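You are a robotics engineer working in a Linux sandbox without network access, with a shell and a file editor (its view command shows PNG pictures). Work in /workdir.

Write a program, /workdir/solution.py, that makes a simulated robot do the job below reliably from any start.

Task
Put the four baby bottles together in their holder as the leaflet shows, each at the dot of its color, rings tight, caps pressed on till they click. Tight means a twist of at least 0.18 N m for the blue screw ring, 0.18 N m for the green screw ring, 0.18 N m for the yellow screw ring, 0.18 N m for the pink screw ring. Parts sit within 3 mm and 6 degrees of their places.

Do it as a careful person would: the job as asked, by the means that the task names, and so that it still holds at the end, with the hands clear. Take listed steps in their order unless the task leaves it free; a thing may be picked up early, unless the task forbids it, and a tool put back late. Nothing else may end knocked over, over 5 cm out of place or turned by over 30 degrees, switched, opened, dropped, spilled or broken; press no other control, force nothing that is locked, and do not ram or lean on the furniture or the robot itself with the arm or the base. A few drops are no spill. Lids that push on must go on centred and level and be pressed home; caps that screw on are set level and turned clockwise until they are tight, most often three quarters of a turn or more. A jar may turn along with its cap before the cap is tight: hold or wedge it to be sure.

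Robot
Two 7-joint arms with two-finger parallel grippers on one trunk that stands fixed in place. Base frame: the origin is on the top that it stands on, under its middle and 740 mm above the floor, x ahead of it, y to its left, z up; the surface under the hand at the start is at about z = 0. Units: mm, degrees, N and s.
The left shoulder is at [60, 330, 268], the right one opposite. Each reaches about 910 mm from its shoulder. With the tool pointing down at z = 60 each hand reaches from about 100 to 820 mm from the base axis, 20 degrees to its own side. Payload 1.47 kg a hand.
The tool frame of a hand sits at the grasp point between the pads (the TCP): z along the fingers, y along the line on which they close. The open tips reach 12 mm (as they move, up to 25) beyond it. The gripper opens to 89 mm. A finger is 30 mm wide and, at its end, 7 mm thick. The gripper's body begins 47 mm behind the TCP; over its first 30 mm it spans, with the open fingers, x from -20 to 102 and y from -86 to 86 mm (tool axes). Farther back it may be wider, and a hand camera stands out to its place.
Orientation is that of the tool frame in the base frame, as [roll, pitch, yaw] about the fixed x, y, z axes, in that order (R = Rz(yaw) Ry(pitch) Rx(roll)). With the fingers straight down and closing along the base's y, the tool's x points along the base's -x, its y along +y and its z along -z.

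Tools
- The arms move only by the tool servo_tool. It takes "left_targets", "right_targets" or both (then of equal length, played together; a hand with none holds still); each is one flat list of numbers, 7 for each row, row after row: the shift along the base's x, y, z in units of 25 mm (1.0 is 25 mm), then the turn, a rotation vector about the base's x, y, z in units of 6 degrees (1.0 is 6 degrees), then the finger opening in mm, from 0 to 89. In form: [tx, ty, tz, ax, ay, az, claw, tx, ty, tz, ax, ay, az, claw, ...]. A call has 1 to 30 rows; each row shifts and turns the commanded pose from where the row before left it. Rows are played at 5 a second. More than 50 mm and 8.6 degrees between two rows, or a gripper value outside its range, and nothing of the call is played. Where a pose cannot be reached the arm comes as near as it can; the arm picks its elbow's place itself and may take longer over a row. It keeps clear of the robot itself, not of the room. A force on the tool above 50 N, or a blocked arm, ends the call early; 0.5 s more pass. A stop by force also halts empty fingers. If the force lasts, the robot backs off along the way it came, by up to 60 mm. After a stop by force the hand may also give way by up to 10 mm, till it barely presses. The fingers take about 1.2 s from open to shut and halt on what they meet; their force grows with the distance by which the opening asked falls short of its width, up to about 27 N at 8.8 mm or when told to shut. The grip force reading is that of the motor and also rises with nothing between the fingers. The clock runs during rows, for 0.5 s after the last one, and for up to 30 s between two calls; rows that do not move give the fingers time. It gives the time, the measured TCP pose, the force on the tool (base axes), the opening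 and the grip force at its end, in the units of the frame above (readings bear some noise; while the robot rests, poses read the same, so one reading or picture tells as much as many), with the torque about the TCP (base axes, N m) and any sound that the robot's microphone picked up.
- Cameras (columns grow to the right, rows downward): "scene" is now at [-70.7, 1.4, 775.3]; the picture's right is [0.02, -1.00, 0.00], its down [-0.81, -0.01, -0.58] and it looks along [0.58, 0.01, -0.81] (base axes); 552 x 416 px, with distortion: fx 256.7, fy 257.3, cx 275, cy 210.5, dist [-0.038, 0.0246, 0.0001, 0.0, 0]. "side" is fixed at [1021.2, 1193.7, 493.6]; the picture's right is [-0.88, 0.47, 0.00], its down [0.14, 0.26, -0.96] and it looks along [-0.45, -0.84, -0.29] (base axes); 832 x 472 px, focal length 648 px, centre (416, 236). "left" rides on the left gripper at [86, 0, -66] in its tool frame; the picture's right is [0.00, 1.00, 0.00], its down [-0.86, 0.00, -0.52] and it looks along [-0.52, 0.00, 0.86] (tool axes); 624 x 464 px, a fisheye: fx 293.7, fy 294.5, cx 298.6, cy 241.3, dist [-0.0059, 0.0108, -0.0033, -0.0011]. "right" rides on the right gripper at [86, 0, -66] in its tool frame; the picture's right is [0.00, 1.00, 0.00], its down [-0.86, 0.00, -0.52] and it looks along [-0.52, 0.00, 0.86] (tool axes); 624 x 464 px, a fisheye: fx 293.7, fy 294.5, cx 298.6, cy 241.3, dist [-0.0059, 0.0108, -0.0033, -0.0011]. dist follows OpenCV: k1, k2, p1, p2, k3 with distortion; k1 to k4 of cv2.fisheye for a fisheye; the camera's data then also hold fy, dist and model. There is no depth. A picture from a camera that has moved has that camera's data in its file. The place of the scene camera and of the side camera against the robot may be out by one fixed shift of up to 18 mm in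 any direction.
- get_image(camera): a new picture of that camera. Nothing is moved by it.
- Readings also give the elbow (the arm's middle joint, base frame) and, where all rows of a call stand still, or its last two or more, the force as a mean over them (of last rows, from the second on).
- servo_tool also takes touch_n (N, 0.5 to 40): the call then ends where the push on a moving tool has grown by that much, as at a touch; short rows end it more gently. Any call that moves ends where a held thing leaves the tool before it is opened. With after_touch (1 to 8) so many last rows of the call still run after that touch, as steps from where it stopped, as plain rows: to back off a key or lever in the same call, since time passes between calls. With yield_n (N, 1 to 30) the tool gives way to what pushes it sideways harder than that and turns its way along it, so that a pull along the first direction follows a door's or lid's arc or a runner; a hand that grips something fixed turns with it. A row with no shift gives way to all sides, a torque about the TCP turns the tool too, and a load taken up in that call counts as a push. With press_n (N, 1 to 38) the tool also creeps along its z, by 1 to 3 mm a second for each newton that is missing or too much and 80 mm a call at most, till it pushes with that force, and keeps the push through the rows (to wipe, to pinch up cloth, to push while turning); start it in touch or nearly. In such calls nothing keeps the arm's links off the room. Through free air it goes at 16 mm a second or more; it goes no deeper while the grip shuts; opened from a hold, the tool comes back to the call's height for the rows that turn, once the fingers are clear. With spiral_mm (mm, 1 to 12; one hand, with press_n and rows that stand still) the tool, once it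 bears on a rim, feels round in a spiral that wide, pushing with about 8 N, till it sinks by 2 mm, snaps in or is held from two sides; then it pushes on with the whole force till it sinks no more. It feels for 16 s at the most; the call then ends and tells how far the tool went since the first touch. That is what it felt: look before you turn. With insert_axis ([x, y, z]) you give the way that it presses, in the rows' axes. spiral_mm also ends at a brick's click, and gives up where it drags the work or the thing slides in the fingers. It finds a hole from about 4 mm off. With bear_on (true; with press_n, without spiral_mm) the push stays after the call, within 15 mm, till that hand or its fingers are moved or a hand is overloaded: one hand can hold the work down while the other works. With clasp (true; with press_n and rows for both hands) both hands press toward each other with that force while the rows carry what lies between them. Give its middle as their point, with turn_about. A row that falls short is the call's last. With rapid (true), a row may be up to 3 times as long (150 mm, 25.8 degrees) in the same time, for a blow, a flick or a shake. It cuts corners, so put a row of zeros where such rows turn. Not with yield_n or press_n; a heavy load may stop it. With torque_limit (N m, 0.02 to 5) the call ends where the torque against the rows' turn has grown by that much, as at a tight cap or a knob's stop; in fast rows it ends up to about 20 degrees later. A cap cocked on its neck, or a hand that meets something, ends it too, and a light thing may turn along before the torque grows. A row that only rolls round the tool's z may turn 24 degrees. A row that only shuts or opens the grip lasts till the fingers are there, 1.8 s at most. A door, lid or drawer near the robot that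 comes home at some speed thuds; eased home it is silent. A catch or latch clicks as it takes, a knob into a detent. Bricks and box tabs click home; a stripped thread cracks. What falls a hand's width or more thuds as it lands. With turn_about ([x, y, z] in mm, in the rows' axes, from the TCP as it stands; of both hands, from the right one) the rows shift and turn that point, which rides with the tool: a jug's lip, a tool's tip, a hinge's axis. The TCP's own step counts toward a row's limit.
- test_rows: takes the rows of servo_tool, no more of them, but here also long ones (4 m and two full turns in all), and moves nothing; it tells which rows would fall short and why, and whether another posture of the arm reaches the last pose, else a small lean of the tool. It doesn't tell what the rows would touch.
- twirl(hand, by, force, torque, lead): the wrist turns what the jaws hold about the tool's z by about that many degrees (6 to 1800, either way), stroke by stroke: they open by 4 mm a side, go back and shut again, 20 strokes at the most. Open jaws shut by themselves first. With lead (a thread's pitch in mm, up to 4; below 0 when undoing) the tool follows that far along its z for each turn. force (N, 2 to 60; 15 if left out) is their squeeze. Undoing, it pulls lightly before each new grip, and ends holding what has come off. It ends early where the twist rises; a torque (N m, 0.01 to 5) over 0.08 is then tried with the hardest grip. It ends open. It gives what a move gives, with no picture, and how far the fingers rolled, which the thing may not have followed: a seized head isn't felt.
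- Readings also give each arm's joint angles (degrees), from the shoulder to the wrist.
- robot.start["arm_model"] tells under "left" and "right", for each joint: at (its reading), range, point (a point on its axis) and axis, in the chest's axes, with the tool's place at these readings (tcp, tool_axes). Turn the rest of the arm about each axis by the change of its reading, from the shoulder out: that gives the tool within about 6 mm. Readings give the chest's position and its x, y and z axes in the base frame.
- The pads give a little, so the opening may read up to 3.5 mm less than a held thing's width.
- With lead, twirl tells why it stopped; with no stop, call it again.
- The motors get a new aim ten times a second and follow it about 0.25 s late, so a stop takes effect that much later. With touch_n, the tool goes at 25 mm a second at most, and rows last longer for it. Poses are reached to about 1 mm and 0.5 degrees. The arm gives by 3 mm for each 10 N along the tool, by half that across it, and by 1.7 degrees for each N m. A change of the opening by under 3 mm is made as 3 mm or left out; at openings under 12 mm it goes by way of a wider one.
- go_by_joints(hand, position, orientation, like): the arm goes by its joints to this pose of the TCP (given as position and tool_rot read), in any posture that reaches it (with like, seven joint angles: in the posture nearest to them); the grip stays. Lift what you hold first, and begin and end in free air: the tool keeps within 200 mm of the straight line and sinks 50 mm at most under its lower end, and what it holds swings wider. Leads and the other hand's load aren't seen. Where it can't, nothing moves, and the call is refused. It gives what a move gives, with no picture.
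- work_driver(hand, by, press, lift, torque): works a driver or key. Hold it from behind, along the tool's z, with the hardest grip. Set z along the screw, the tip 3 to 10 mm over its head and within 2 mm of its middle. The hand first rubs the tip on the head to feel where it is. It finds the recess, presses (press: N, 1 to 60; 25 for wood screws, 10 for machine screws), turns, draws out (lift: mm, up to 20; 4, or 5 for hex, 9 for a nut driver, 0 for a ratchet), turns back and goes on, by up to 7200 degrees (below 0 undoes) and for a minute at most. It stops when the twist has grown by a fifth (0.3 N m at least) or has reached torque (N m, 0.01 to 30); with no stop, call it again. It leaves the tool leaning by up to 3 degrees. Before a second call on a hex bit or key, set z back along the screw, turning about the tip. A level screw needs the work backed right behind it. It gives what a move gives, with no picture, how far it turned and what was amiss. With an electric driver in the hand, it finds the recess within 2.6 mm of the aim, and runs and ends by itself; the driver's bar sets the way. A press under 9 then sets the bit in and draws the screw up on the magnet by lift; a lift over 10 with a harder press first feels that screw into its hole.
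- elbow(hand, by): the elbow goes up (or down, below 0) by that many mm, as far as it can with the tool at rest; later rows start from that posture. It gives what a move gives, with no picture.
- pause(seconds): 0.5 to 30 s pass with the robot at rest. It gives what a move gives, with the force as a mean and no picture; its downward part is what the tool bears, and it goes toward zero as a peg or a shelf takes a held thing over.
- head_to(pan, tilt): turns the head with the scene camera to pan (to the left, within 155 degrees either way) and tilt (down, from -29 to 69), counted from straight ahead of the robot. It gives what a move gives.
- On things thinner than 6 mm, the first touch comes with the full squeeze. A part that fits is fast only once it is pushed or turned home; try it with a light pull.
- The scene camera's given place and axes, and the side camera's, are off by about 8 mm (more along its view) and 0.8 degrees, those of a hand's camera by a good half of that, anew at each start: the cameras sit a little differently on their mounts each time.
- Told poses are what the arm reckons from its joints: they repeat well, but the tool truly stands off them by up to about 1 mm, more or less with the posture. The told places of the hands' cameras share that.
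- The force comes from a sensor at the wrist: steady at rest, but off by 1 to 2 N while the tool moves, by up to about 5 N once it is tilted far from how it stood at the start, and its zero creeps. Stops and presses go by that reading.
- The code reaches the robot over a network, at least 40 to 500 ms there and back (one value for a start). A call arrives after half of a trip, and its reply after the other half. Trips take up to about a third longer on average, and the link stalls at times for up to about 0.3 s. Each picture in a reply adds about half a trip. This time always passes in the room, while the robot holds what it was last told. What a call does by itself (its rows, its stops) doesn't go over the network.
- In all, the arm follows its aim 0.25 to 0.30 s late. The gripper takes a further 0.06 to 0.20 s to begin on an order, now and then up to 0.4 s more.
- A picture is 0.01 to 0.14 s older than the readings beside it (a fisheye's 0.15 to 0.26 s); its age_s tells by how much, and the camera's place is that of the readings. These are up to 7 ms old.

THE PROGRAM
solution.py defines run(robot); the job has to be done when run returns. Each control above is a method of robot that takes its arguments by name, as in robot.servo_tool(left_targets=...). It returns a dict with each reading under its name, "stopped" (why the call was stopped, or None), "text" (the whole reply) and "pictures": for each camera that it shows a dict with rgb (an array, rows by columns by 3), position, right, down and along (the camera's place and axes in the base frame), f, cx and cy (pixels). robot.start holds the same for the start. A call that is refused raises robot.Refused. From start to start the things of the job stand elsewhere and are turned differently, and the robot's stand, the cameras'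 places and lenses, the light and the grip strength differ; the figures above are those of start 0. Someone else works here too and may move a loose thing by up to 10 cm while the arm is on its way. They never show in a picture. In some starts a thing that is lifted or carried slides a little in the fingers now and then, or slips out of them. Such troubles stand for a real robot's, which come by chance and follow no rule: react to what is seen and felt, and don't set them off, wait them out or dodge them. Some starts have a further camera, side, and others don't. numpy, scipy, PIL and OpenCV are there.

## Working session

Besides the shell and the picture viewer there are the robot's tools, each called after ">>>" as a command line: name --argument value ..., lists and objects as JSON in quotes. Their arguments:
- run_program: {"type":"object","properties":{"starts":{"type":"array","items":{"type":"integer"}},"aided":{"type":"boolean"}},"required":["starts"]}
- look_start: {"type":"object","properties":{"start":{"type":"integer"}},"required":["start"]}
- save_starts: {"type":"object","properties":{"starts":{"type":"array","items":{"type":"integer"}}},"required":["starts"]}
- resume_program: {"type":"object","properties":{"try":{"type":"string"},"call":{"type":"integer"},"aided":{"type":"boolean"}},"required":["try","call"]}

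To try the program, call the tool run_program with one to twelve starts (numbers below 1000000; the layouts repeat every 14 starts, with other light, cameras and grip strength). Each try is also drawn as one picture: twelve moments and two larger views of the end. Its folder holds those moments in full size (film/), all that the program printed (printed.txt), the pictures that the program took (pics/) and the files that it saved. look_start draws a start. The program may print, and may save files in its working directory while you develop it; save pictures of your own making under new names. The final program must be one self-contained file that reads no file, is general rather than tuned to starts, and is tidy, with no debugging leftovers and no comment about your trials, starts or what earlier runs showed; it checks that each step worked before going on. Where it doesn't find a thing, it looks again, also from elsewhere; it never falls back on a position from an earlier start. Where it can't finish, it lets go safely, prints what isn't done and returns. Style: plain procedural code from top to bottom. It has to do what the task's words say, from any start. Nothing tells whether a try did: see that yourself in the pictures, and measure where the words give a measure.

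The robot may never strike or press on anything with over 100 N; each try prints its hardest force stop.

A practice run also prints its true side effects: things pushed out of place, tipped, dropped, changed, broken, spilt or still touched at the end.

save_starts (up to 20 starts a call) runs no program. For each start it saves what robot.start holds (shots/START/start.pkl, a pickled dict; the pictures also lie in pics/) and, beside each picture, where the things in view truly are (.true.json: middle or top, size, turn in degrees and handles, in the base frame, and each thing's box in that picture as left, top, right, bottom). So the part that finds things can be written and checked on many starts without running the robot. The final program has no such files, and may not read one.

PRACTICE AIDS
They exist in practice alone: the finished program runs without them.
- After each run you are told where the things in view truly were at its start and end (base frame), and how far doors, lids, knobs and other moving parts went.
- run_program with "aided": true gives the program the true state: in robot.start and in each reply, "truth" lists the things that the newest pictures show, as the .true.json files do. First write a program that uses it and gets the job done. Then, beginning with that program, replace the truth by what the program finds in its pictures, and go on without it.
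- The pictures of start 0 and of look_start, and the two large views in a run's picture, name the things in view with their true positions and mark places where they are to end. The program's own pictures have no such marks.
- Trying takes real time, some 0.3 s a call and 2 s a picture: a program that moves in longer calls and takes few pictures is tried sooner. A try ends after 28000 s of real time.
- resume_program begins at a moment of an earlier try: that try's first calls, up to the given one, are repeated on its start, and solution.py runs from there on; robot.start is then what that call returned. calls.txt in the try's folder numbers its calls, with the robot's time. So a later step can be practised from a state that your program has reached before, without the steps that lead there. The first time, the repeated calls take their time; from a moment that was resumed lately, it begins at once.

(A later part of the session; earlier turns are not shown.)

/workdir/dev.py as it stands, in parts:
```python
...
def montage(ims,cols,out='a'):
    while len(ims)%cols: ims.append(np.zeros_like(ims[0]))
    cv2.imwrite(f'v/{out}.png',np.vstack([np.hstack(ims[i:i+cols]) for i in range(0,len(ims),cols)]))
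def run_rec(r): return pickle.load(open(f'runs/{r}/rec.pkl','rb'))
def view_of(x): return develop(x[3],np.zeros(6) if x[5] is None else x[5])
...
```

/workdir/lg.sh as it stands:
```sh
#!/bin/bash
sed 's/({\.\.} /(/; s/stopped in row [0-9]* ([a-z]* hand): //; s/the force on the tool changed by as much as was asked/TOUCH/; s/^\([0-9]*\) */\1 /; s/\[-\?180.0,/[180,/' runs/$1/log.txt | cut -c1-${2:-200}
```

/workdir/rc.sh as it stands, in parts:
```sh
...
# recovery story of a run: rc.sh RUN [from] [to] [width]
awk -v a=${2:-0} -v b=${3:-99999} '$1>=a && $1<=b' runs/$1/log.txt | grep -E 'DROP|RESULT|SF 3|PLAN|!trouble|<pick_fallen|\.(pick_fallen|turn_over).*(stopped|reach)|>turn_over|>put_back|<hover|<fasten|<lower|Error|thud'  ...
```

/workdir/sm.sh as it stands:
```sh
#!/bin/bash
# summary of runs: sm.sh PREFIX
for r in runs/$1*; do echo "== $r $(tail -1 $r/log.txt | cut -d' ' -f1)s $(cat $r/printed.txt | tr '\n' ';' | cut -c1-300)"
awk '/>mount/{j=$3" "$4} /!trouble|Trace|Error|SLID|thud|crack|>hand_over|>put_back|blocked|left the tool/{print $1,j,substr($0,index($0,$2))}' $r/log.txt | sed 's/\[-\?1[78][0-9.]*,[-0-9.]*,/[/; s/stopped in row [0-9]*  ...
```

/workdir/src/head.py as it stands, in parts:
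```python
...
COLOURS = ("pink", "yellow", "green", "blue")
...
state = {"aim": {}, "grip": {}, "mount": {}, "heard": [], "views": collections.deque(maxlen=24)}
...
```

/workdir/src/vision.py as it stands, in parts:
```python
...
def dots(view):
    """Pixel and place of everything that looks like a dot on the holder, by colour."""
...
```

```bash
cd /workdir; ./lg.sh 038_start189 200 | head -50; echo; ./sm.sh 038_start197 220; grep -c REFUSED runs/038*/log.txt
```

```text
13 look 0 left [456.0,273.9,320.1] q [6.0,-15.0,2.0,118.0,0.0,78.0,8.0]
13 >calibrate (right)
20 look 1 right [447.8,-41.4,239.8] q [28.0,2.0,8.0,112.0,-0.0,66.0,-29.0]
24 look 2 right [448.2,-42.7,239.5] q [29.0,2.0,7.0,113.0,-0.0,65.0,91.0]
28 look 3 right [448.1,-43.0,279.9] q [28.0,1.0,8.0,108.0,0.0,71.0,30.0]
32 look 4 right [448.7,-42.8,150.3] q [28.0,8.0,9.0,122.0,-1.0,51.0,32.0]
41 look 5 left [456.0,275.2,320.5] q [8.0,-15.0,0.0,118.0,0.0,78.0,8.0]
46 look 6 right [448.5,-44.1,239.6] q [27.0,2.0,10.0,113.0,-0.0,65.0,-29.0]
52 look 7 right [449.2,-43.2,240.2] q [28.0,2.0,8.0,112.0,-0.0,66.0,91.0]
56 look 8 right [449.0,-43.2,280.3] q [27.0,1.0,10.0,107.0,-0.0,72.0,31.0]
60 look 9 right [448.6,-43.0,149.9] q [27.0,8.0,10.0,121.0,-2.0,51.0,32.0]
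68 look 10 left [456.0,274.4,320.5] q [8.0,-15.0,0.0,118.0,0.0,78.0,8.0]
73 look 11 right [448.3,-43.7,240.0] q [27.0,2.0,9.0,112.0,-0.0,66.0,-29.0]
78 look 12 right [448.6,-43.8,239.6] q [28.0,2.0,8.0,113.0,-0.0,65.0,91.0]
82 look 13 right [448.3,-43.0,280.1] q [27.0,1.0,9.0,107.0,-0.0,72.0,31.0]
86 look 14 right [448.8,-43.2,149.8] q [27.0,8.0,10.0,121.0,-2.0,51.0,32.0]
93 look 15 left [456.0,274.5,320.5] q [8.0,-15.0,0.0,118.0,0.0,78.0,8.0]
93 !trouble the right camera could not be calibrated
96 mounts

== runs/038_start197 1224s 
runs/038_start189/log.txt:0
runs/038_start197/log.txt:0
runs/038_start201/log.txt:19
```

```bash
cd /workdir && grep -E ">mount|!trouble|SF 3|PLAN|<hover|<lower|<fasten|REFUSED|leant|thud|>put_back" runs/038_start201/log.txt | sed 's/^\([0-9]*\) */\1 /; s/stopped in row [0-9]* ([a-z]* hand): //; s/\.[0-9]\([],]\)/\1/g; s/ cpu[0-9]*//; s/ Mz [-0-9.]*//; s/ true ()//' | grep -v "SF 3 [a-z]* 0\.[0-6]\|SF 3 [a-z]*$" | cut -c1-150 | head -90
```

```text
47 >mount (bottle blue)
60 <hover [222,-548,10]
68 !trouble the bottle slipped out
77 SF 3 bottle 1.15 [224,-552,61] t0 0.43 [202,-545,33] t89
87 <hover [223,-552,10]
103 REFUSED right [597,-287,421] [-55,-28,43,126,-95,-13,-83]
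121 <lower -0.20
126 <fasten True
126 >mount (bottle pink)
145 <hover [216,-640,10]
158 .swing [166,-125,198] [-179,1,0] F [0,0,0] g 52.80 21.60 the arm was blocked (upper arm on something outside) the right upper arm leant on somethi
158 !trouble the right hand did not get to [ 163. -125.  200.]: the arm was blocked (upper arm on something outside); the commanded pose is now the me
160 .swing [163,-124,199] [179,0,-0] F [0,0,-0] g 52.80 21.50  the right upper arm leant on something, up to 6 N
161 .set_on [190,-124,199] [-179,-0,-0] F [-0,0,0] g 52.80 21.80  the right upper arm leant on something, up to 5 N
166 <lower 9.71
166 !trouble the bottle met something 10 mm over its place
168 >put_back ()
187 <fasten False
197 SF 3 bottle 1.04 [216,-640,61] t1 0.53 [215,-629,35] t97
207 <hover [215,-640,10]
221 .swing [194,-135,198] [-179,0,2] F [0,-0,-0] g 53.20 21.50 the arm was blocked (upper arm on something outside) the right upper arm leant on somet
221 !trouble the right hand did not get to [ 161. -124.  200.]: the arm was blocked (upper arm on something outside); the commanded pose is now the me
221 >put_back ()
243 <fasten False
252 SF 3 bottle 1.05 [215,-640,61] t0 0.52 [217,-630,39] t98
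262 <hover [214,-640,10]
275 .swing [202,-138,198] [-179,1,4] F [-0,0,-0] g 54.00 22.20 the arm was blocked (upper arm on something outside) the right upper arm leant on somet
275 !trouble the right hand did not get to [ 161. -124.  200.]: the arm was blocked (upper arm on something outside); the commanded pose is now the me
276 >put_back ()
298 <fasten False
307 SF 3 bottle 1.06 [215,-640,61] t0 0.48 [198,-622,26] t90
334 <hover [246,-590,10]
337 !trouble the fingers did not get round the bottle
349 SF 3 bottle 1.09 [246,-590,61] t0 0.39 [228,-576,35] t90
349 PLAN [246,-590,69] z [-0,-0,-10] x [6,-7,-0] needed 0.00 clear 13.85 n 14
372 >put_back ()
395 .inspect [428,422,320] [180,-0,-0] F [-0,0,-0] g 88.80 0.10  heard: thud
395 .joints heard: thud, thud
441 REFUSED right [142,145,200] [80,4,0,116,-0,59,65]
446 !trouble the right hand did not get to [142. 146. 200.]: out of reach
458 !trouble the bottle was not found
506 REFUSED right [143,145,200] [80,4,0,117,-0,59,65]
512 !trouble the right hand did not get to [143. 145. 200.]: out of reach
522 !trouble the bottle was not found
522 >mount (bottle green)
536 <hover [135,-590,10]
552 REFUSED right [603,-309,434] [-60,-30,45,126,-92,-11,-86]
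563 !trouble the right hand did not get to [ 180. -280.  200.]: out of reach
573 <lower -0.60
578 <fasten True
578 >mount (bottle yellow)
585 <hover [142,-498,10]
595 !trouble the right hand did not get to [ 162. -209.  200.]: out of reach
599 !trouble the bottle slipped out
600 <fasten False
611 REFUSED left [187,-189,200] [76,13,0,104,0,61,-65]
616 !trouble the left hand did not get to [ 188. -190.  200.]: out of reach
642 SF 3 bottle 1.13 [333,-99,26] t91 0.71 [332,-99,29] t88
642 PLAN [340,-103,26] z [-4,2,-8] x [7,-3,-5] needed 60.00 clear 2.30 n 12
668 >put_back ()
694 SF 3 bottle 1.09 [300,-250,51] t0 0.42 [289,-229,35] t87
701 PLAN [300,-250,59] z [0,-0,-10] x [3,-9,0] needed 0.00 clear 10.83 n 0
723 >put_back ()
745 SF 3 bottle 1.08 [302,-252,50] t0 0.42 [297,-229,35] t89
752 PLAN [301,-252,58] z [0,0,-10] x [3,-9,0] needed 0.00 clear 10.26 n 0
773 >put_back ()
796 SF 3 bottle 1.09 [302,-252,51] t0 0.44 [297,-228,37] t89
803 PLAN [302,-252,59] z [-0,0,-10] x [3,-9,-0] needed 0.00 clear 11.66 n 0
823 >put_back ()
838 !trouble the bottle could not be stood up
846 SF 3 bottle 1.10 [302,-252,51] t0 0.44 [297,-228,37] t89
853 PLAN [302,-252,59] z [-0,0,-10] x [3,-9,-0] needed 0.00 clear 11.97 n 0
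874 >put_back ()
896 SF 3 bottle 1.07 [302,-252,50] t0 0.44 [297,-228,35] t89
903 PLAN [302,-252,58] z [-0,0,-10] x [3,-9,-0] needed 0.00 clear 11.66 n 0
924 >put_back ()
947 SF 3 bottle 1.09 [301,-252,51] t0 0.45 [296,-228,35] t89
954 PLAN [301,-252,59] z [-0,-0,-10] x [3,-9,0] needed 0.00 clear 11.25 n 0
975 >put_back ()
998 SF 3 bottle 1.09 [301,-252,50] t1 0.43 [290,-232,34] t88
1005 PLAN [301,-252,58] z [-0,-0,-10] x [3,-9,-0] needed 0.00 clear 10.16 n 0
1027 !trouble the bottle slipped out
1035 SF 3 bottle 0.95 [245,-253,38] t79 0.74 [247,-253,37] t97
1035 PLAN [253,-254,42] z [0,-0,-10] x [-9,1,-0] needed 75.00 clear 2.36 n 0
1060 >put_back ()
1064 REFUSED left [302,-258,200] [49,28,0,114,-68,-37,40]
1084 SF 3 bottle 1.10 [301,-242,51] t1 0.49 [292,-220,34] t91
1091 PLAN [301,-242,59] z [0,0,-10] x [3,-9,-0] needed 0.00 clear 14.59 n 0
1112 >put_back ()
1134 SF 3 bottle 1.07 [302,-252,50] t0 0.44 [297,-229,36] t88
```

```bash
cd /workdir && cat > /tmp/q.py <<'EOF'
from dev import *
R=run_rec('038_start189'); state['order']=COLOURS; ims=[]
for i in (0,1,2,3,4):
    v=view_of(R[i]); d=dots(v); print(i,{c:[x[1][:2].round() for x in d[c]] for c in d})
    ims.append(v['told']['rgb'][...,::-1].copy())
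montage([cv2.resize(i,None,fx=.75,fy=.75,interpolation=cv2.INTER_AREA) for i in ims],3)
EOF
./py /tmp/q.py
```

```text
0 {'pink': [array([432., 123.])], 'yellow': [array([441.,  38.])], 'green': [array([450., -48.])], 'blue': [array([ 458., -134.])]}
1 {'pink': [array([429., 138.])], 'yellow': [array([437.,  49.])], 'green': [array([446., -41.])], 'blue': [array([ 455., -130.])]}
2 {'pink': [array([433., 145.])], 'yellow': [array([442.,  55.])], 'green': [array([451., -35.])], 'blue': [array([ 460., -125.])]}
3 {'pink': [array([430., 142.])], 'yellow': [array([439.,  53.])], 'green': [array([447., -36.])], 'blue': [array([ 456., -125.])]}
4 {'pink': [], 'yellow': [array([436.,  55.])], 'green': [array([445., -37.])], 'blue': [array([ 454., -129.])]}
```

View /workdir/v/a.png

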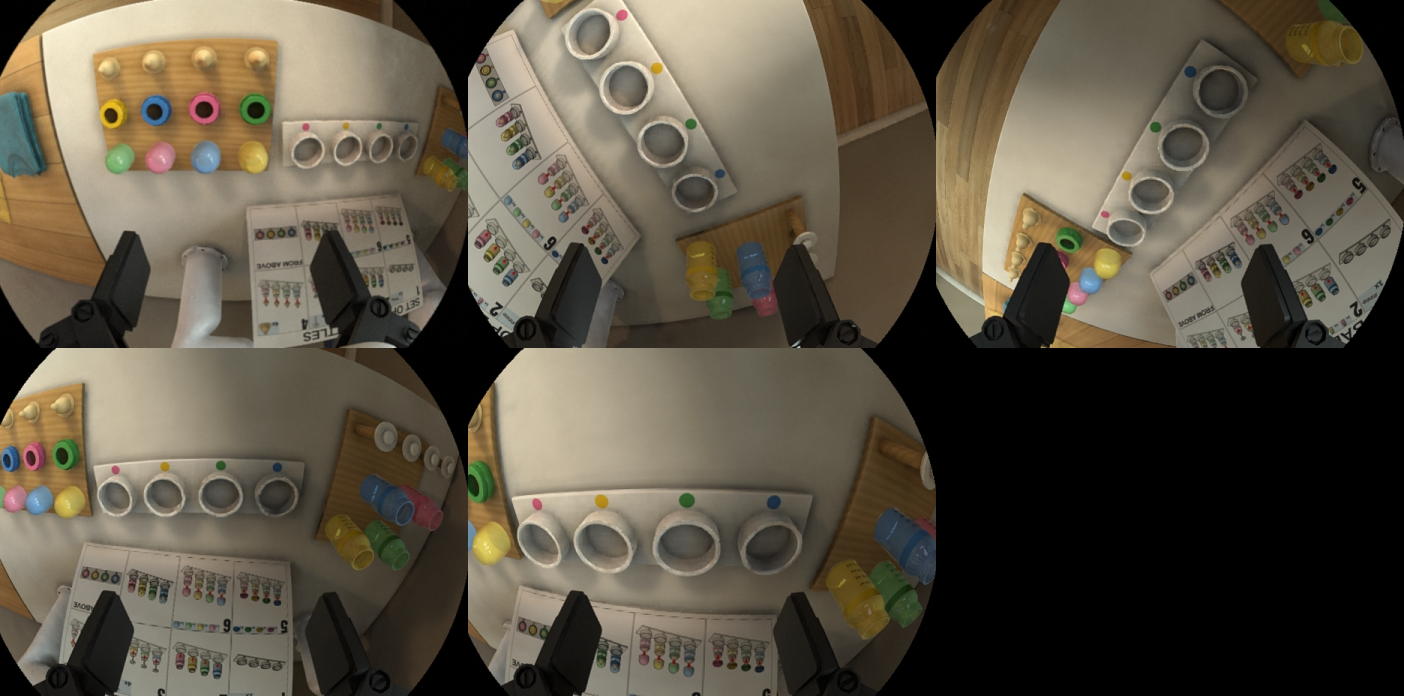

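```bash
cd /workdir && grep -B6 -A5 "passed its limit" runs/038_start197/log.txt | sed 's/^\([0-9]*\) */\1 /' | cut -c1-190; echo; ./lg.sh 038_start201 210 | awk '$1>=86 && $1<=162' | grep -v "<fit\|sink\|fingers"; echo; for r in 033_start159 036_start187; do grep -E "look .* right \[(1[5-9].)\.[0-9],-(1|2)" runs/$r/log.txt | sed 's/^\([0-9]*\) */\1 /' | head -8; done
```

```text
666 .fingers [413.2,-144.7,133.6] [180.0,-0.5,-133.5] F [0.2,-0.3,0.3] Mz 0.00 g 57.60 0.10  
668 .roll [413.0,-145.0,134.0] [179.8,-0.1,26.4] F [0.3,0.0,0.2] Mz -0.01 g 57.60 0.00  
671 .fingers [413.0,-145.1,135.9] [-179.7,-0.3,26.8] F [0.5,0.1,0.5] Mz 0.00 g 46.80 27.30  
671 >stroke (left [412.8,-145.1,135.9] 26.60 -133.40 40.00 0.20)
673 .press [412.8,-145.1,135.3] [-179.9,-0.2,26.8] F [1.2,-1.0,20.0] Mz -0.01 g 46.80 27.20  
676 .press [413.0,-145.8,134.8] [-179.8,-0.3,26.9] F [0.0,2.0,41.3] Mz 0.00 g 46.80 27.40  
678 .stroke [413.4,-145.4,134.7] [-179.9,0.1,-51.7] F [0.5,0.7,1.9] Mz 0.00 g 46.80 27.40 nd): the force on the tool passed its limit at 53 N (the readings are from after the stop) 
678 <stroke (stopped in row 12 (left hand): the force on the tool passed its limit at 53 N (the readings are from after the stop); the commanded pose is now the me 0.10)
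680 .fingers [413.4,-145.5,134.7] [-179.8,0.1,-51.7] F [0.5,0.5,0.5] Mz 0.00 g 58.00 0.00  
682 .roll [414.0,-145.6,134.2] [-179.9,-0.1,26.5] F [0.7,0.3,0.3] Mz 0.00 g 58.00 0.10  
684 .fingers [412.3,-144.8,135.9] [-179.9,-0.1,26.4] F [0.5,-0.4,0.2] Mz 0.00 g 46.40 27.50  
684 >stroke (left [412.8,-145.1,135.8] 26.60 -133.40 40.00 0.20)
687 .press [412.7,-145.2,134.5] [-180.0,0.0,26.5] F [1.7,-1.9,19.4] Mz 0.00 g 46.40 26.60  

87 look 16 right [223.4,-552.3,140.6] q [-53.0,-33.0,-0.0,162.0,-0.0,51.0,-54.0]
87 <hover [223.1,-552.5,10.0]
87 >pick (right bottle [223.1,-552.5,10.0])
95 >set_on (blue)
95 >change_posture (right [-60.0,-15.0,49.0,118.0,-168.0,-72.0,-146.0] 200)
103 REFUSED right [597.9,-287.0,421.0] [-55.7,-28.0,43.3,126.5,-95.5,-13.2,-83.1]
115 look 17 right [185.8,-362.7,199.2] q [-35.0,-39.0,11.0,154.0,-172.0,-64.0,-164.0]
118 >lower (right bottle [190.7,-379.5,79.3])
121 <lower -0.20
125 >fasten (right bottle blue)
126 look 18 right [186.2,-362.3,199.1] q [-33.0,-38.0,10.0,154.0,-173.0,-63.0,-162.0]
126 <fasten True
126 >mount (bottle pink)
126 >hover (right bottle pink [215.9,-640.7,10.0] 0.00)
126 >change_posture (right [0.0,-40.0,0.0,143.0,0.0,77.0,50.0] 200.00)
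142 look 19 right [196.1,-640.6,175.5] q [-65.0,-22.0,-1.0,148.0,-0.0,54.0,-67.0]
145 look 20 right [215.9,-640.8,139.7] q [-64.0,-16.0,0.0,149.0,0.0,47.0,-64.0]
145 <hover [216.3,-640.5,10.0]
145 >pick (right bottle [216.3,-640.5,10.0])
152 >set_on (pink)
158 .swing [166.1,-125.6,198.4] [-179.7,1.0,0.0] F [0.3,0.3,0.1] Mz 0.00 g 52.80 21.60 the arm was blocked (upper arm on something outside) the right upper arm leant on something, up to 55 N
158 !trouble the right hand did not get to [ 163. -125.  200.]: the arm was blocked (upper arm on something outside); the commanded pose is now the measured one
158 >set_on (pink)
160 .swing [163.2,-124.4,199.1] [179.9,0.1,-0.5] F [0.1,0.4,-0.2] Mz 0.00 g 52.80 21.50  the right upper arm leant on something, up to 6 N
160 look 21 right [163.2,-124.4,199.1] q [3.0,-75.0,44.0,157.0,42.0,92.0,19.0]
161 .set_on [190.9,-124.4,199.5] [-179.6,-0.1,-0.5] F [-0.1,0.3,0.0] Mz 0.00 g 52.80 21.80  the right upper arm leant on something, up to 5 N

135 look 19 right [161.5,-124.7,199.4] q [40.0,-54.0,20.0,161.0,17.0,72.0,47.0]
147 look 20 right [161.4,-123.7,200.6] q [40.0,-54.0,21.0,160.0,17.0,73.0,47.0]
959 look 106 right [163.8,-210.3,199.8] q [13.0,-34.0,22.0,150.0,-166.0,-63.0,-155.0]
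970 look 107 right [162.5,-209.4,199.8] q [15.0,-34.0,21.0,150.0,-167.0,-62.0,-153.0]
1157 look 119 right [162.2,-126.0,237.5] q [38.0,-56.0,19.0,155.0,16.0,79.0,47.0]
1170 look 120 right [163.4,-124.0,199.6] q [39.0,-54.0,21.0,161.0,18.0,72.0,47.0]
1245 look 123 right [162.6,-209.2,237.2] q [-1.0,-41.0,28.0,146.0,-161.0,-72.0,-165.0]
1257 look 124 right [162.3,-209.4,199.3] q [0.0,-38.0,30.0,151.0,-161.0,-65.0,-164.0]
261 look 33 right [159.3,-125.3,199.7] q [31.0,-58.0,28.0,160.0,24.0,76.0,40.0]
432 look 57 right [161.1,-125.1,199.6] q [19.0,-63.0,36.0,159.0,32.0,81.0,31.0]
444 look 58 right [161.7,-123.5,199.8] q [19.0,-63.0,36.0,159.0,32.0,81.0,31.0]
523 look 64 right [159.6,-126.3,199.8] q [26.0,-61.0,31.0,160.0,28.0,78.0,36.0]
825 look 123 right [161.4,-125.8,237.7] q [13.0,-67.0,35.0,153.0,32.0,89.0,27.0]
838 look 124 right [163.0,-123.8,199.2] q [15.0,-66.0,39.0,159.0,35.0,83.0,28.0]
```

View /workdir/runs/038_start201/film.png

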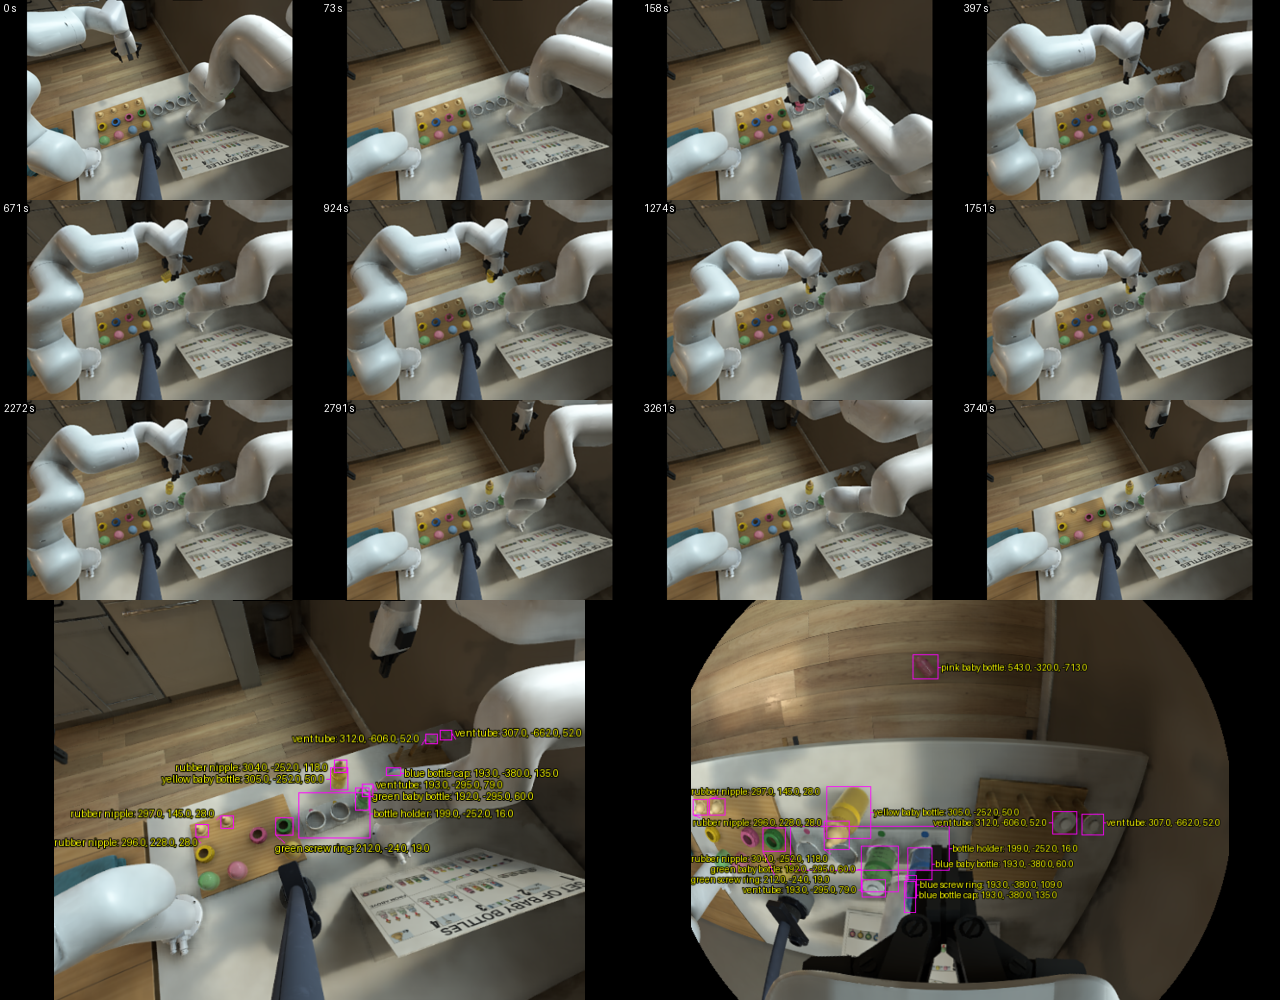

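```bash
cd /workdir; ls; wc -l src/*.py; cat build.sh; cat src/head.py src/motion.py
```

```text
Q3.pkl
add.py
build.sh
cal0.py
data.py
dev.py
e1.py
e10.py
e11.py
e2.py
e3.py
e4.py
e5.py
e6.py
e7.py
e8.py
e9.py
ed.py
kin.py
lg.sh
lib_dev.py
mk.sh
opt.py
pics
py
rc.sh
runs
shots
sm.sh
solution.py
src
start0
t1.py
t10.py
t2.py
t3.py
t4.py
t5.py
t6.py
t7.py
t8.py
t9.py
v
vr.py
vw.py
   40 src/collect.py
   86 src/debug.py
   96 src/fallen.py
   97 src/head.py
  670 src/job.py
  296 src/motion.py
  153 src/vision.py
 1438 total
#!/bin/bash
cd /workdir; cat src/head.py src/motion.py src/vision.py src/fallen.py src/job.py "$@" > solution.py; python3 -m py_compile solution.py; rm -rf __pycache__
"""Assemble four baby bottles in their holder: bottles, vent tubes, nipples, rings, caps."""
import collections
import functools
import itertools

import cv2
import numpy as np
from scipy.optimize import least_squares
from scipy.spatial.transform import Rotation

HANDS = ("left", "right")
SIDE = {"left": 1, "right": -1}
OTHER = {"left": "right", "right": "left"}
SHOULDER = {"left": np.array([60.0, 330.0, 268.0]), "right": np.array([60.0, -330.0, 268.0])}
UP = np.array([0.0, 0.0, 1.0])
OPEN = 88.0
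PARK_Z = 320.0
SAFE_Z = 200.0
# Distances from an arm's foot: the least and the most at which it works, below which its wrist has to be flipped,
# and up to which it can push firmly.
NEAREST = 130.0
REACH = 700.0
CRAMPED = 240.0
STRONG = 650.0
# Joint angles in the usual posture and with the wrist flipped, the tool being at one and the same place.
USUAL = np.array([0.0, -40.0, 0.0, 143.0, 0.0, 77.0, 50.0])
FLIPPED = np.array([-60.0, -15.0, 49.0, 118.0, -168.0, -72.0, -146.0])

COLOURS = ("pink", "yellow", "green", "blue")
# Hue (from, to) and saturation (from, to) of each tint, after white balance.
TINTS = {"pink": (-60, 10, 0.2, 9), "yellow": (43, 70, 0.5, 9), "green": (80, 165, 0.2, 9), "blue": (190, 240, 0.22, 9),
         "cream": (28, 65, 0.12, 0.65), "white": (-60, 300, 0, 0.28), "pale": (-60, 300, 0, 0.55)}
# The edges that a round thing shows from above. Each is the outline round some circles (radius, height over its foot).
EDGES = {
    "well": [[(32.8, 22)], [(27.4, 22)]],
    "bottle": [[(26.2, 0), (27.3, 3.5), (27.1, 73.5), (20.4, 100)], [(20.2, 100)], [(17.2, 100)]],
    "tube": [[(20.2, 71.7), (20.2, 73.2)], [(9.7, 76.9)]],
    "nipple": [[(20, 1.2), (20.4, 2.7)], [(13.9, 3.2), (14, 13.7), (11, 20.2), (5, 28.2), (4.8, 34.2), (2.5, 37)]],
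    "ring": [[(25.8, 0), (26.4, 10), (23.2, 18.5)], [(23.4, 18.5)], [(14.3, 18.5)]],
    "cap": [[(26, 0.8), (26.7, 19.8), (25, 29.8), (20.5, 39.3), (15.5, 44.8), (6, 46.8)]],
}
# The cut (radius, height) through each part's wall, and the tilts at which it comes to rest after a fall.
WALLS = {
    "bottle": [(0, 0), (25, 0), (27.2, 3), (27.2, 73.5), (25, 79), (20.3, 84), (20.3, 100), (17.2, 100), (17.2, 80), (0, 80)],
    "tube": [(0, 0), (3.5, 0), (3.5, 65), (17.3, 65), (17.3, 70), (20.2, 70), (20.2, 73), (9.3, 73), (9.3, 77), (0, 77)],
    "nipple": [(11, 0), (20.3, 0), (20.3, 3), (14, 3), (14, 13), (11, 20), (5.5, 28), (5.3, 33), (2.5, 36.5), (0, 37), (0, 24), (11, 13)],
    "ring": [(20.5, 0), (26.2, 0), (26.2, 11), (23.3, 11), (23.3, 17.5), (14.8, 17.5), (14.8, 16), (20.5, 16)],
    "cap": [(0, 0), (26.2, 0), (26.2, 19), (25, 29), (20.5, 39), (15.5, 44), (6, 46.5), (0, 46.5)],
}
RESTS = {"bottle": (0, 90), "tube": (0, 80, 100, 180), "nipple": (0, 30, 90, 115, 140), "ring": (0, 20, 90, 160, 180),
         "cap": (0, 20, 95, 118, 180)}
# How well a part that shows clearly matches a picture: lying, and with its axis upright.
MATCHES = {"bottle": (1.05, 1.05), "tube": (0.85, 1.45), "nipple": (1.3, 1.45), "ring": (1.1, 1.5), "cap": (1.25, 1.45)}
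# The heights over its foot at which a fallen part may be gripped, the best first.
WAISTS = {"bottle": (58.0, 42.0, 26.0), "tube": (79.0,), "nipple": (10.0,), "ring": (10.0,), "cap": (18.0,)}
# Balls (x, y, z, radius) in the tool's axes that fill the gripper, its camera and the wrist.
HAND = [(0, -58, -58, 22), (0, 58, -58, 22), (0, 0, -80, 38), (86, 0, -66, 27), (0, 0, -120, 50), (0, 0, -170, 50), (0, 0, -230, 55)]
# The tool's leans (camera side up) with which a part can be set down, and with which it can be passed to the other hand.
LEANS = (-25.0, 60.0)
PASSING = (140.0, 200.0)
MEETING = np.array([430.0, 0.0, 300.0])
# A circle (radius, height) on which a thing shows its tint.
SKIN = {"bottle": (22, 80), "tube": (13, 73), "nipple": (7, 12), "ring": (19, 18), "cap": (12, 30)}
PLATE_Z = 10.0
WELL_Z = 32.0
DOT_RADIUS = 6.0
DOT_Z = 10.8
DOT_PITCH = 84.7
DOT_TO_WELL = 41.6
# The parts in the leaflet's order. height: foot to top; depth: foot to TCP in the grip; wide, shut: openings asked
# before and in the grip; gap: opening that results; hover, carry: TCP heights; meet, seat: height of the foot where
# the part first bears on the one below, and where it ends.
PARTS = {
    "bottle": dict(height=100, depth=70.0, wide=72, shut=0, gap=52.8, hover=175, carry=200, lead=30, meet=10.0, seat=10.0, under="well"),
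    "tube": dict(height=78, depth=98.0, wide=34, shut=0, gap=20.1, hover=165, carry=238, lead=76, meet=42.7, seat=40.0, under="bottle"),
    "nipple": dict(height=36, depth=28.8, wide=44, shut=18, gap=19.5, hover=105, carry=200, lead=10, meet=117.4, seat=113.0, under="tube"),
    "ring": dict(height=18.5, depth=24.0, wide=68, shut=0, gap=51.9, hover=100, carry=200, lead=44, meet=107.5, seat=99.0, under="nipple"),
    "cap": dict(height=46, depth=32.5, wide=70, shut=46, gap=50.4, hover=115, carry=205, lead=40, meet=113.0, seat=112.0, under="ring"),
}
# Scores from which on a fallen part counts as found: at once, and after everything has been searched.
CERTAIN = 0.82
LIKELY = 0.72
SLIDE = 9.0
FLANGE_DROP = 13.0
FIRM = 40.0
THREAD = 4.0
TWIST = 0.24
RING_STEP = 46.5
LEDGE_GRIP = 36.2

state = {"aim": {}, "grip": {}, "mount": {}, "heard": [], "views": collections.deque(maxlen=24)}


class Trouble(Exception):
    """A step did not go as it should."""


# ---------------------------------------------------------------- moving the arms

def turn(vector):
    """Rotation matrix of a rotation vector in degrees."""
    return Rotation.from_rotvec(np.radians(vector)).as_matrix()


def upright(yaw, lean=0.0):
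    """Tool orientation with the fingers down and the camera toward the given bearing, its side raised by the lean."""
    return turn(yaw * UP) @ turn([0.0, 180.0 - lean, 0.0]) @ np.diag([-1.0, -1.0, 1.0])


def bearing(vector):
    return np.degrees(np.arctan2(vector[1], vector[0]))


def heading(angle):
    return np.array([np.cos(np.radians(angle)), np.sin(np.radians(angle))])


def wrap(angle):
    return (angle + 180.0) % 360.0 - 180.0


def at(xy, z):
    return np.array([xy[0], xy[1], z], float)


def apart(one, other):
    """Level distance between places."""
    return np.linalg.norm(one[..., :2] - other[..., :2], axis=-1)


def reading(hand, name):
    return np.array(state["last"][f"{hand}_{name}"], float)


def pose(hand):
    return reading(hand, "position"), Rotation.from_euler("xyz", reading(hand, "tool_rot"), degrees=True).as_matrix()


def tip(gap):
    """How far the fingertips reach beyond the TCP at this opening."""
    return np.sqrt(55.0 ** 2 - (gap / 2 - 9.0) ** 2) - 30.0


def holding():
    """Whether the fingers still hold what they took."""
    if not state["held"]:
        return False
    hand = state["held"]["hand"]
    gap = reading(hand, "finger_gap")
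    return gap > state["held"]["gap"] - 5.0 and (reading(hand, "grasp_force") > 1.0 or gap > state["grip"][hand] + 1.0)


def carrying(hand):
    return bool(state["held"]) and state["held"]["hand"] == hand


def note(reply):
    """Keep the readings and sounds of a call, and see that nothing was lost in it. Returns why it stopped, or None."""
    state["last"] = reply
    state["heard"] += [line for line in reply["text"].split("\n") if line.startswith("heard")]
    if state["held"] and not holding():
        state["left at"] = reading(state["held"]["hand"], "position")
        raise Trouble(f"the {state['held']['kind']} slipped out")
    return reply["stopped"]


def play(hand, poses, **options):
    """Lead the commanded pose through poses. Returns why it stopped, or None."""
    rows = []
    for position, rotation in poses:
        before, facing = state["aim"][hand]
        spin = np.degrees(Rotation.from_matrix(rotation @ facing.T).as_rotvec())
        count = int(np.linalg.norm(position - before) / 48.0) + 1
        rows += [[*(position - before) / (25.0 * count), *spin / (6.0 * count), state["grip"][hand]]] * count
        state["aim"][hand] = position, rotation
    for first in range(0, len(rows), 30):
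        targets = [float(value) for row in rows[first:first + 30] for value in row]
        if note(state["robot"].servo_tool(**{f"{hand}_targets": targets}, **options)):
            state["aim"][hand] = pose(hand)
            return state["last"]["stopped"]
    return None


def line(hand, position, rotation=None, step=30.0, rest=0):
    """Poses along the straight way from the commanded pose, and some at rest at its end."""
    start, facing = state["aim"][hand]
    rotation = facing if rotation is None else rotation
    spin = np.degrees(Rotation.from_matrix(rotation @ facing.T).as_rotvec())
    count = int(max(np.linalg.norm(position - start) / step, np.linalg.norm(spin) / 8.0)) + 1
    shares = np.minimum(np.arange(1, count + rest + 1) / count, 1.0)
    return [(start + (position - start) * share, turn(spin * share) @ facing) for share in shares]


def move(hand, position, rotation=None, step=30.0, rest=0, **options):
    """Move straight through free air, making up for what the arm stood off its aim."""
    state["aim"][hand] = pose(hand)
    return play(hand, line(hand, position, rotation, step, rest), **options)


def around(hand, radius, angle, z):
    """A place by its distance and bearing from the arm's foot."""
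    return at(SHOULDER[hand][:2] + radius * heading(angle), z)


def within(hand, place, near=NEAREST, far=REACH):
    """The place, brought to between these distances from the arm's foot, and into reach at its height."""
    far = min(far, 74.0 + np.sqrt(645.0 ** 2 - (place[2] - 21.0) ** 2))
    return around(hand, np.clip(apart(place, SHOULDER[hand]), near, far), bearing(place - SHOULDER[hand]), place[2])


def reaches(hand, place):
    return NEAREST - 12.0 < apart(place, SHOULDER[hand]) < REACH and apart(place, SHOULDER[OTHER[hand]]) > 135.0


def cramped(hand, place):
    """Close to its own foot the arm has to work with the wrist flipped outward."""
    return apart(place, SHOULDER[hand]) < CRAMPED


def flipped(hand):
    return reading(hand, "joint angles")[5] < 0.0


def yaw_range(hand, place):
    """The least and the greatest yaw that suit the wrist at this place."""
    middle = bearing(place - SHOULDER[hand])
    if not cramped(hand, place):
        return middle - 80.0, middle + 80.0
    widest = np.clip((apart(place, SHOULDER[hand]) - 92.0) * 1.33, 30.0, 130.0)
    return tuple(sorted(middle + SIDE[hand] * np.array([20.0, widest])))


def swing(hand, position, yaw, height):
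    """Rise, swing round the arm's own foot at a safe height, and sink to a place in free air."""
    start, facing = state["aim"][hand] = pose(hand)
    foot = SHOULDER[hand]
    wrist = 0.0 if flipped(hand) else SIDE[hand] * reading(hand, "joint angles")[6]
    angles = np.array([bearing(start - foot), bearing(position - foot)])
    radii = np.array([apart(start, foot), apart(position, foot)])
    yaws = angles + [wrist + wrap(bearing(facing[:, 0]) - angles[0] - wrist), wrap(yaw - angles[1])]
    heights = np.maximum([start[2], position[2]], height)
    poses = line(hand, at(start, heights[0]), upright(yaws[0]), 40.0)
    length = np.linalg.norm([np.ptp(radii), np.ptp(heights), radii.max() * np.radians(np.ptp(angles))])
    count = int(max(length / 40.0, np.ptp(yaws) / 8.0)) + 1
    for share in np.arange(1, count + 1) / count:
        angle, radius, z, spin = (ends[0] + (ends[1] - ends[0]) * share for ends in (angles, radii, heights, yaws))
        poses.append((around(hand, radius, angle, z), upright(spin)))
    count = int((heights[1] - position[2]) / 30.0) + 1
    poses += [(at(position, z), upright(yaw)) for z in np.linspace(heights[1], position[2], count + 1)[1:]]
    stopped = play(hand, [(within(hand, place, 0.0), rotation) for place, rotation in poses + poses[-1:]])
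    if stopped or np.linalg.norm(reading(hand, "position") - position) > 6.0:
        raise Trouble(f"the {hand} hand did not get to {position.round()}: {stopped or 'out of reach'}")


def tool_at(hand, joints):
    """The tool's pose at these joint angles."""
    model = state["model"][hand]
    position, rotation = np.array(model["tcp"]), np.array(model["tool_axes"]).T
    for zero, point, axis, angle in reversed(list(zip(model["at"], model["point"], model["axis"], joints))):
        spin = turn((angle - zero) * np.array(axis))
        position, rotation = point + spin @ (position - point), spin @ rotation
    return position + state["last"]["chest position"], rotation


def by_joints(hand, position, rotation, joints):
    """Go to a pose in the posture nearest to these joint angles; False if the robot refuses."""
    angles = Rotation.from_matrix(rotation).as_euler("xyz", degrees=True)
    try:
        stopped = note(state["robot"].go_by_joints(hand=hand, position=position.tolist(), orientation=angles.tolist(), like=joints.tolist()))
    except state["robot"].Refused:
        return False
    state["aim"][hand] = position, rotation
    if stopped:
        raise Trouble(f"the {hand} hand did not get to {position.round()}: {stopped}")
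    return True


def glide(hand, position, rotation):
    """Go through free air to a pose with the elbow upright over the arm's line; False if that cannot be done."""
    def misses(free):
        place, facing = tool_at(hand, np.insert(free, 2, 0.0))
        return np.concatenate([place - position, 200.0 * Rotation.from_matrix(facing @ rotation.T).as_rotvec()])

    outward = bearing(position - SHOULDER[hand])
    best = least_squares(misses, [-SIDE[hand] * outward, 0.0, 120.0, 0.0, 60.0, SIDE[hand] * wrap(bearing(rotation[:, 0]) - outward)])
    return not flipped(hand) and by_joints(hand, position, rotation, np.insert(best.x, 2, 0.0))


def change_posture(hand, goal, height):
    """Take the arm to these joint angles in the free air ahead of it, in shorter steps where a long one is refused."""
    position, rotation = tool_at(hand, goal)
    swing(hand, position, bearing(rotation[:, 0]), height)
    start, share, step = reading(hand, "joint angles"), 0.0, 0.125 if carrying(hand) else 1.0
    while share < 1.0:
        joints = start + (goal - start) * min(share + step, 1.0)
        if by_joints(hand, *tool_at(hand, joints), joints):
            share += step
        elif step > 0.02:
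            step /= 2.0
        else:
            raise Trouble(f"the {hand} arm could not change its posture")


def travel(hand, position, yaw, height=SAFE_Z, work=None):
    """Bring the hand to a position, in the posture for the place where it is to work, its elbow not sticking out."""
    flip = cramped(hand, position if work is None else work)
    if not flipped(hand) and not carrying(hand):
        rise(hand, height)
        if abs(reading(hand, "joint angles")[2]) > 40.0:
            note(state["robot"].elbow(hand=hand, by=150.0))
    if flipped(hand) != flip:
        change_posture(hand, FLIPPED if flip else USUAL, height)
    above = within(hand, at(position, max(position[2], height)))
    if flip or carrying(hand) or not glide(hand, above, upright(yaw)) or position[2] < height:
        swing(hand, within(hand, position), yaw, height)


def tilt_to(hand, position, rotation):
    """Bring the tool to a pose close by that may lean far."""
    if rotation[2, 2] < -0.99 or not glide(hand, position, rotation):
        move(hand, position, rotation, step=15.0, rest=1)


def roll(hand, yaw):
    """Turn the wrist alone to this yaw."""
    position, rotation = state["aim"][hand]
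    middle = bearing(position - SHOULDER[hand])
    by = wrap(yaw - middle) - wrap(bearing(rotation[:, 0]) - middle)
    angles = np.linspace(0.0, by, int(abs(by) / 23.0) + 2)[1:]
    play(hand, [(position, turn(-angle * rotation[:, 2]) @ rotation) for angle in [*angles, by]])


def fingers(hand, gap):
    """Open or shut the fingers; returns the opening that they come to."""
    state["grip"][hand] = gap
    play(hand, [state["aim"][hand]] * 2)
    return float(reading(hand, "finger_gap"))


def park(hand):
    place = around(hand, 380.0, SIDE[hand] * 14.0, PARK_Z)
    if np.linalg.norm(reading(hand, "position") - place) > 10.0:
        travel(hand, place, 0.0, 260.0)


def sink(hand, goal, guard, slowly=0.0):
    """Go down to the goal, the last stretch slowly; True if the hand met something on the way."""
    rotation = state["aim"][hand][1]
    if 0.0 < slowly < reading(hand, "position")[2] - goal[2] and move(hand, goal + slowly * UP, rotation, step=5.0, touch_n=guard):
        return True
    return bool(move(hand, goal, rotation, step=1.5 if slowly else 5.0, rest=1, touch_n=guard))


def rise(hand, z):
    position, rotation = pose(hand)
    return move(hand, at(position, max(z, position[2])), upright(bearing(rotation[:, 0])), step=20.0)


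def give(hand):
    """How far the tool shifts (mm) and tilts (degrees) for each newton that pushes it up."""
    position, elbow = reading(hand, "position"), reading(hand, "elbow")
    wrist = position + at((-76.0 if flipped(hand) else 76.0) * heading(bearing(elbow - position)), 247.0)
    shift, tilt = 0.28 * UP, np.zeros(3)
    for joint, softness in ((SHOULDER[hand], 1.04), (elbow, 0.77), (wrist, 3.64)):
        lever = (position - joint) / 1000.0
        bend = softness * np.cross(lever, UP)
        shift, tilt = shift + np.cross(bend, lever), tilt + np.degrees(bend / 1000.0)
    return shift, tilt


def loaded(hand, position, yaw, force):
    """The aim that keeps the tool upright at this place while it pushes down with this force."""
    shift, tilt = give(hand)
    return position - force * shift, turn(-force * tilt) @ upright(yaw)


def press(hand, position, yaw, force, zero):
    """Push straight down from a place in touch; returns the place from which that push holds."""
    for goal in (force,) * 5 if force < 25.0 else (22.0, force, force, force, force):
        if play(hand, line(hand, *loaded(hand, position, yaw, goal), step=3.0, rest=2)):
            raise Trouble("the push was stopped")
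        missing = goal - (reading(hand, "ft_force")[2] - zero)
        if goal == force and abs(missing) < 2.0:
            break
        position = position - np.clip(missing * give(hand)[0][2], -3.0, 3.0) * UP
    return position


def ease(hand, position, yaw):
    """Take the push off."""
    play(hand, line(hand, position, upright(yaw), step=5.0, rest=1))
```

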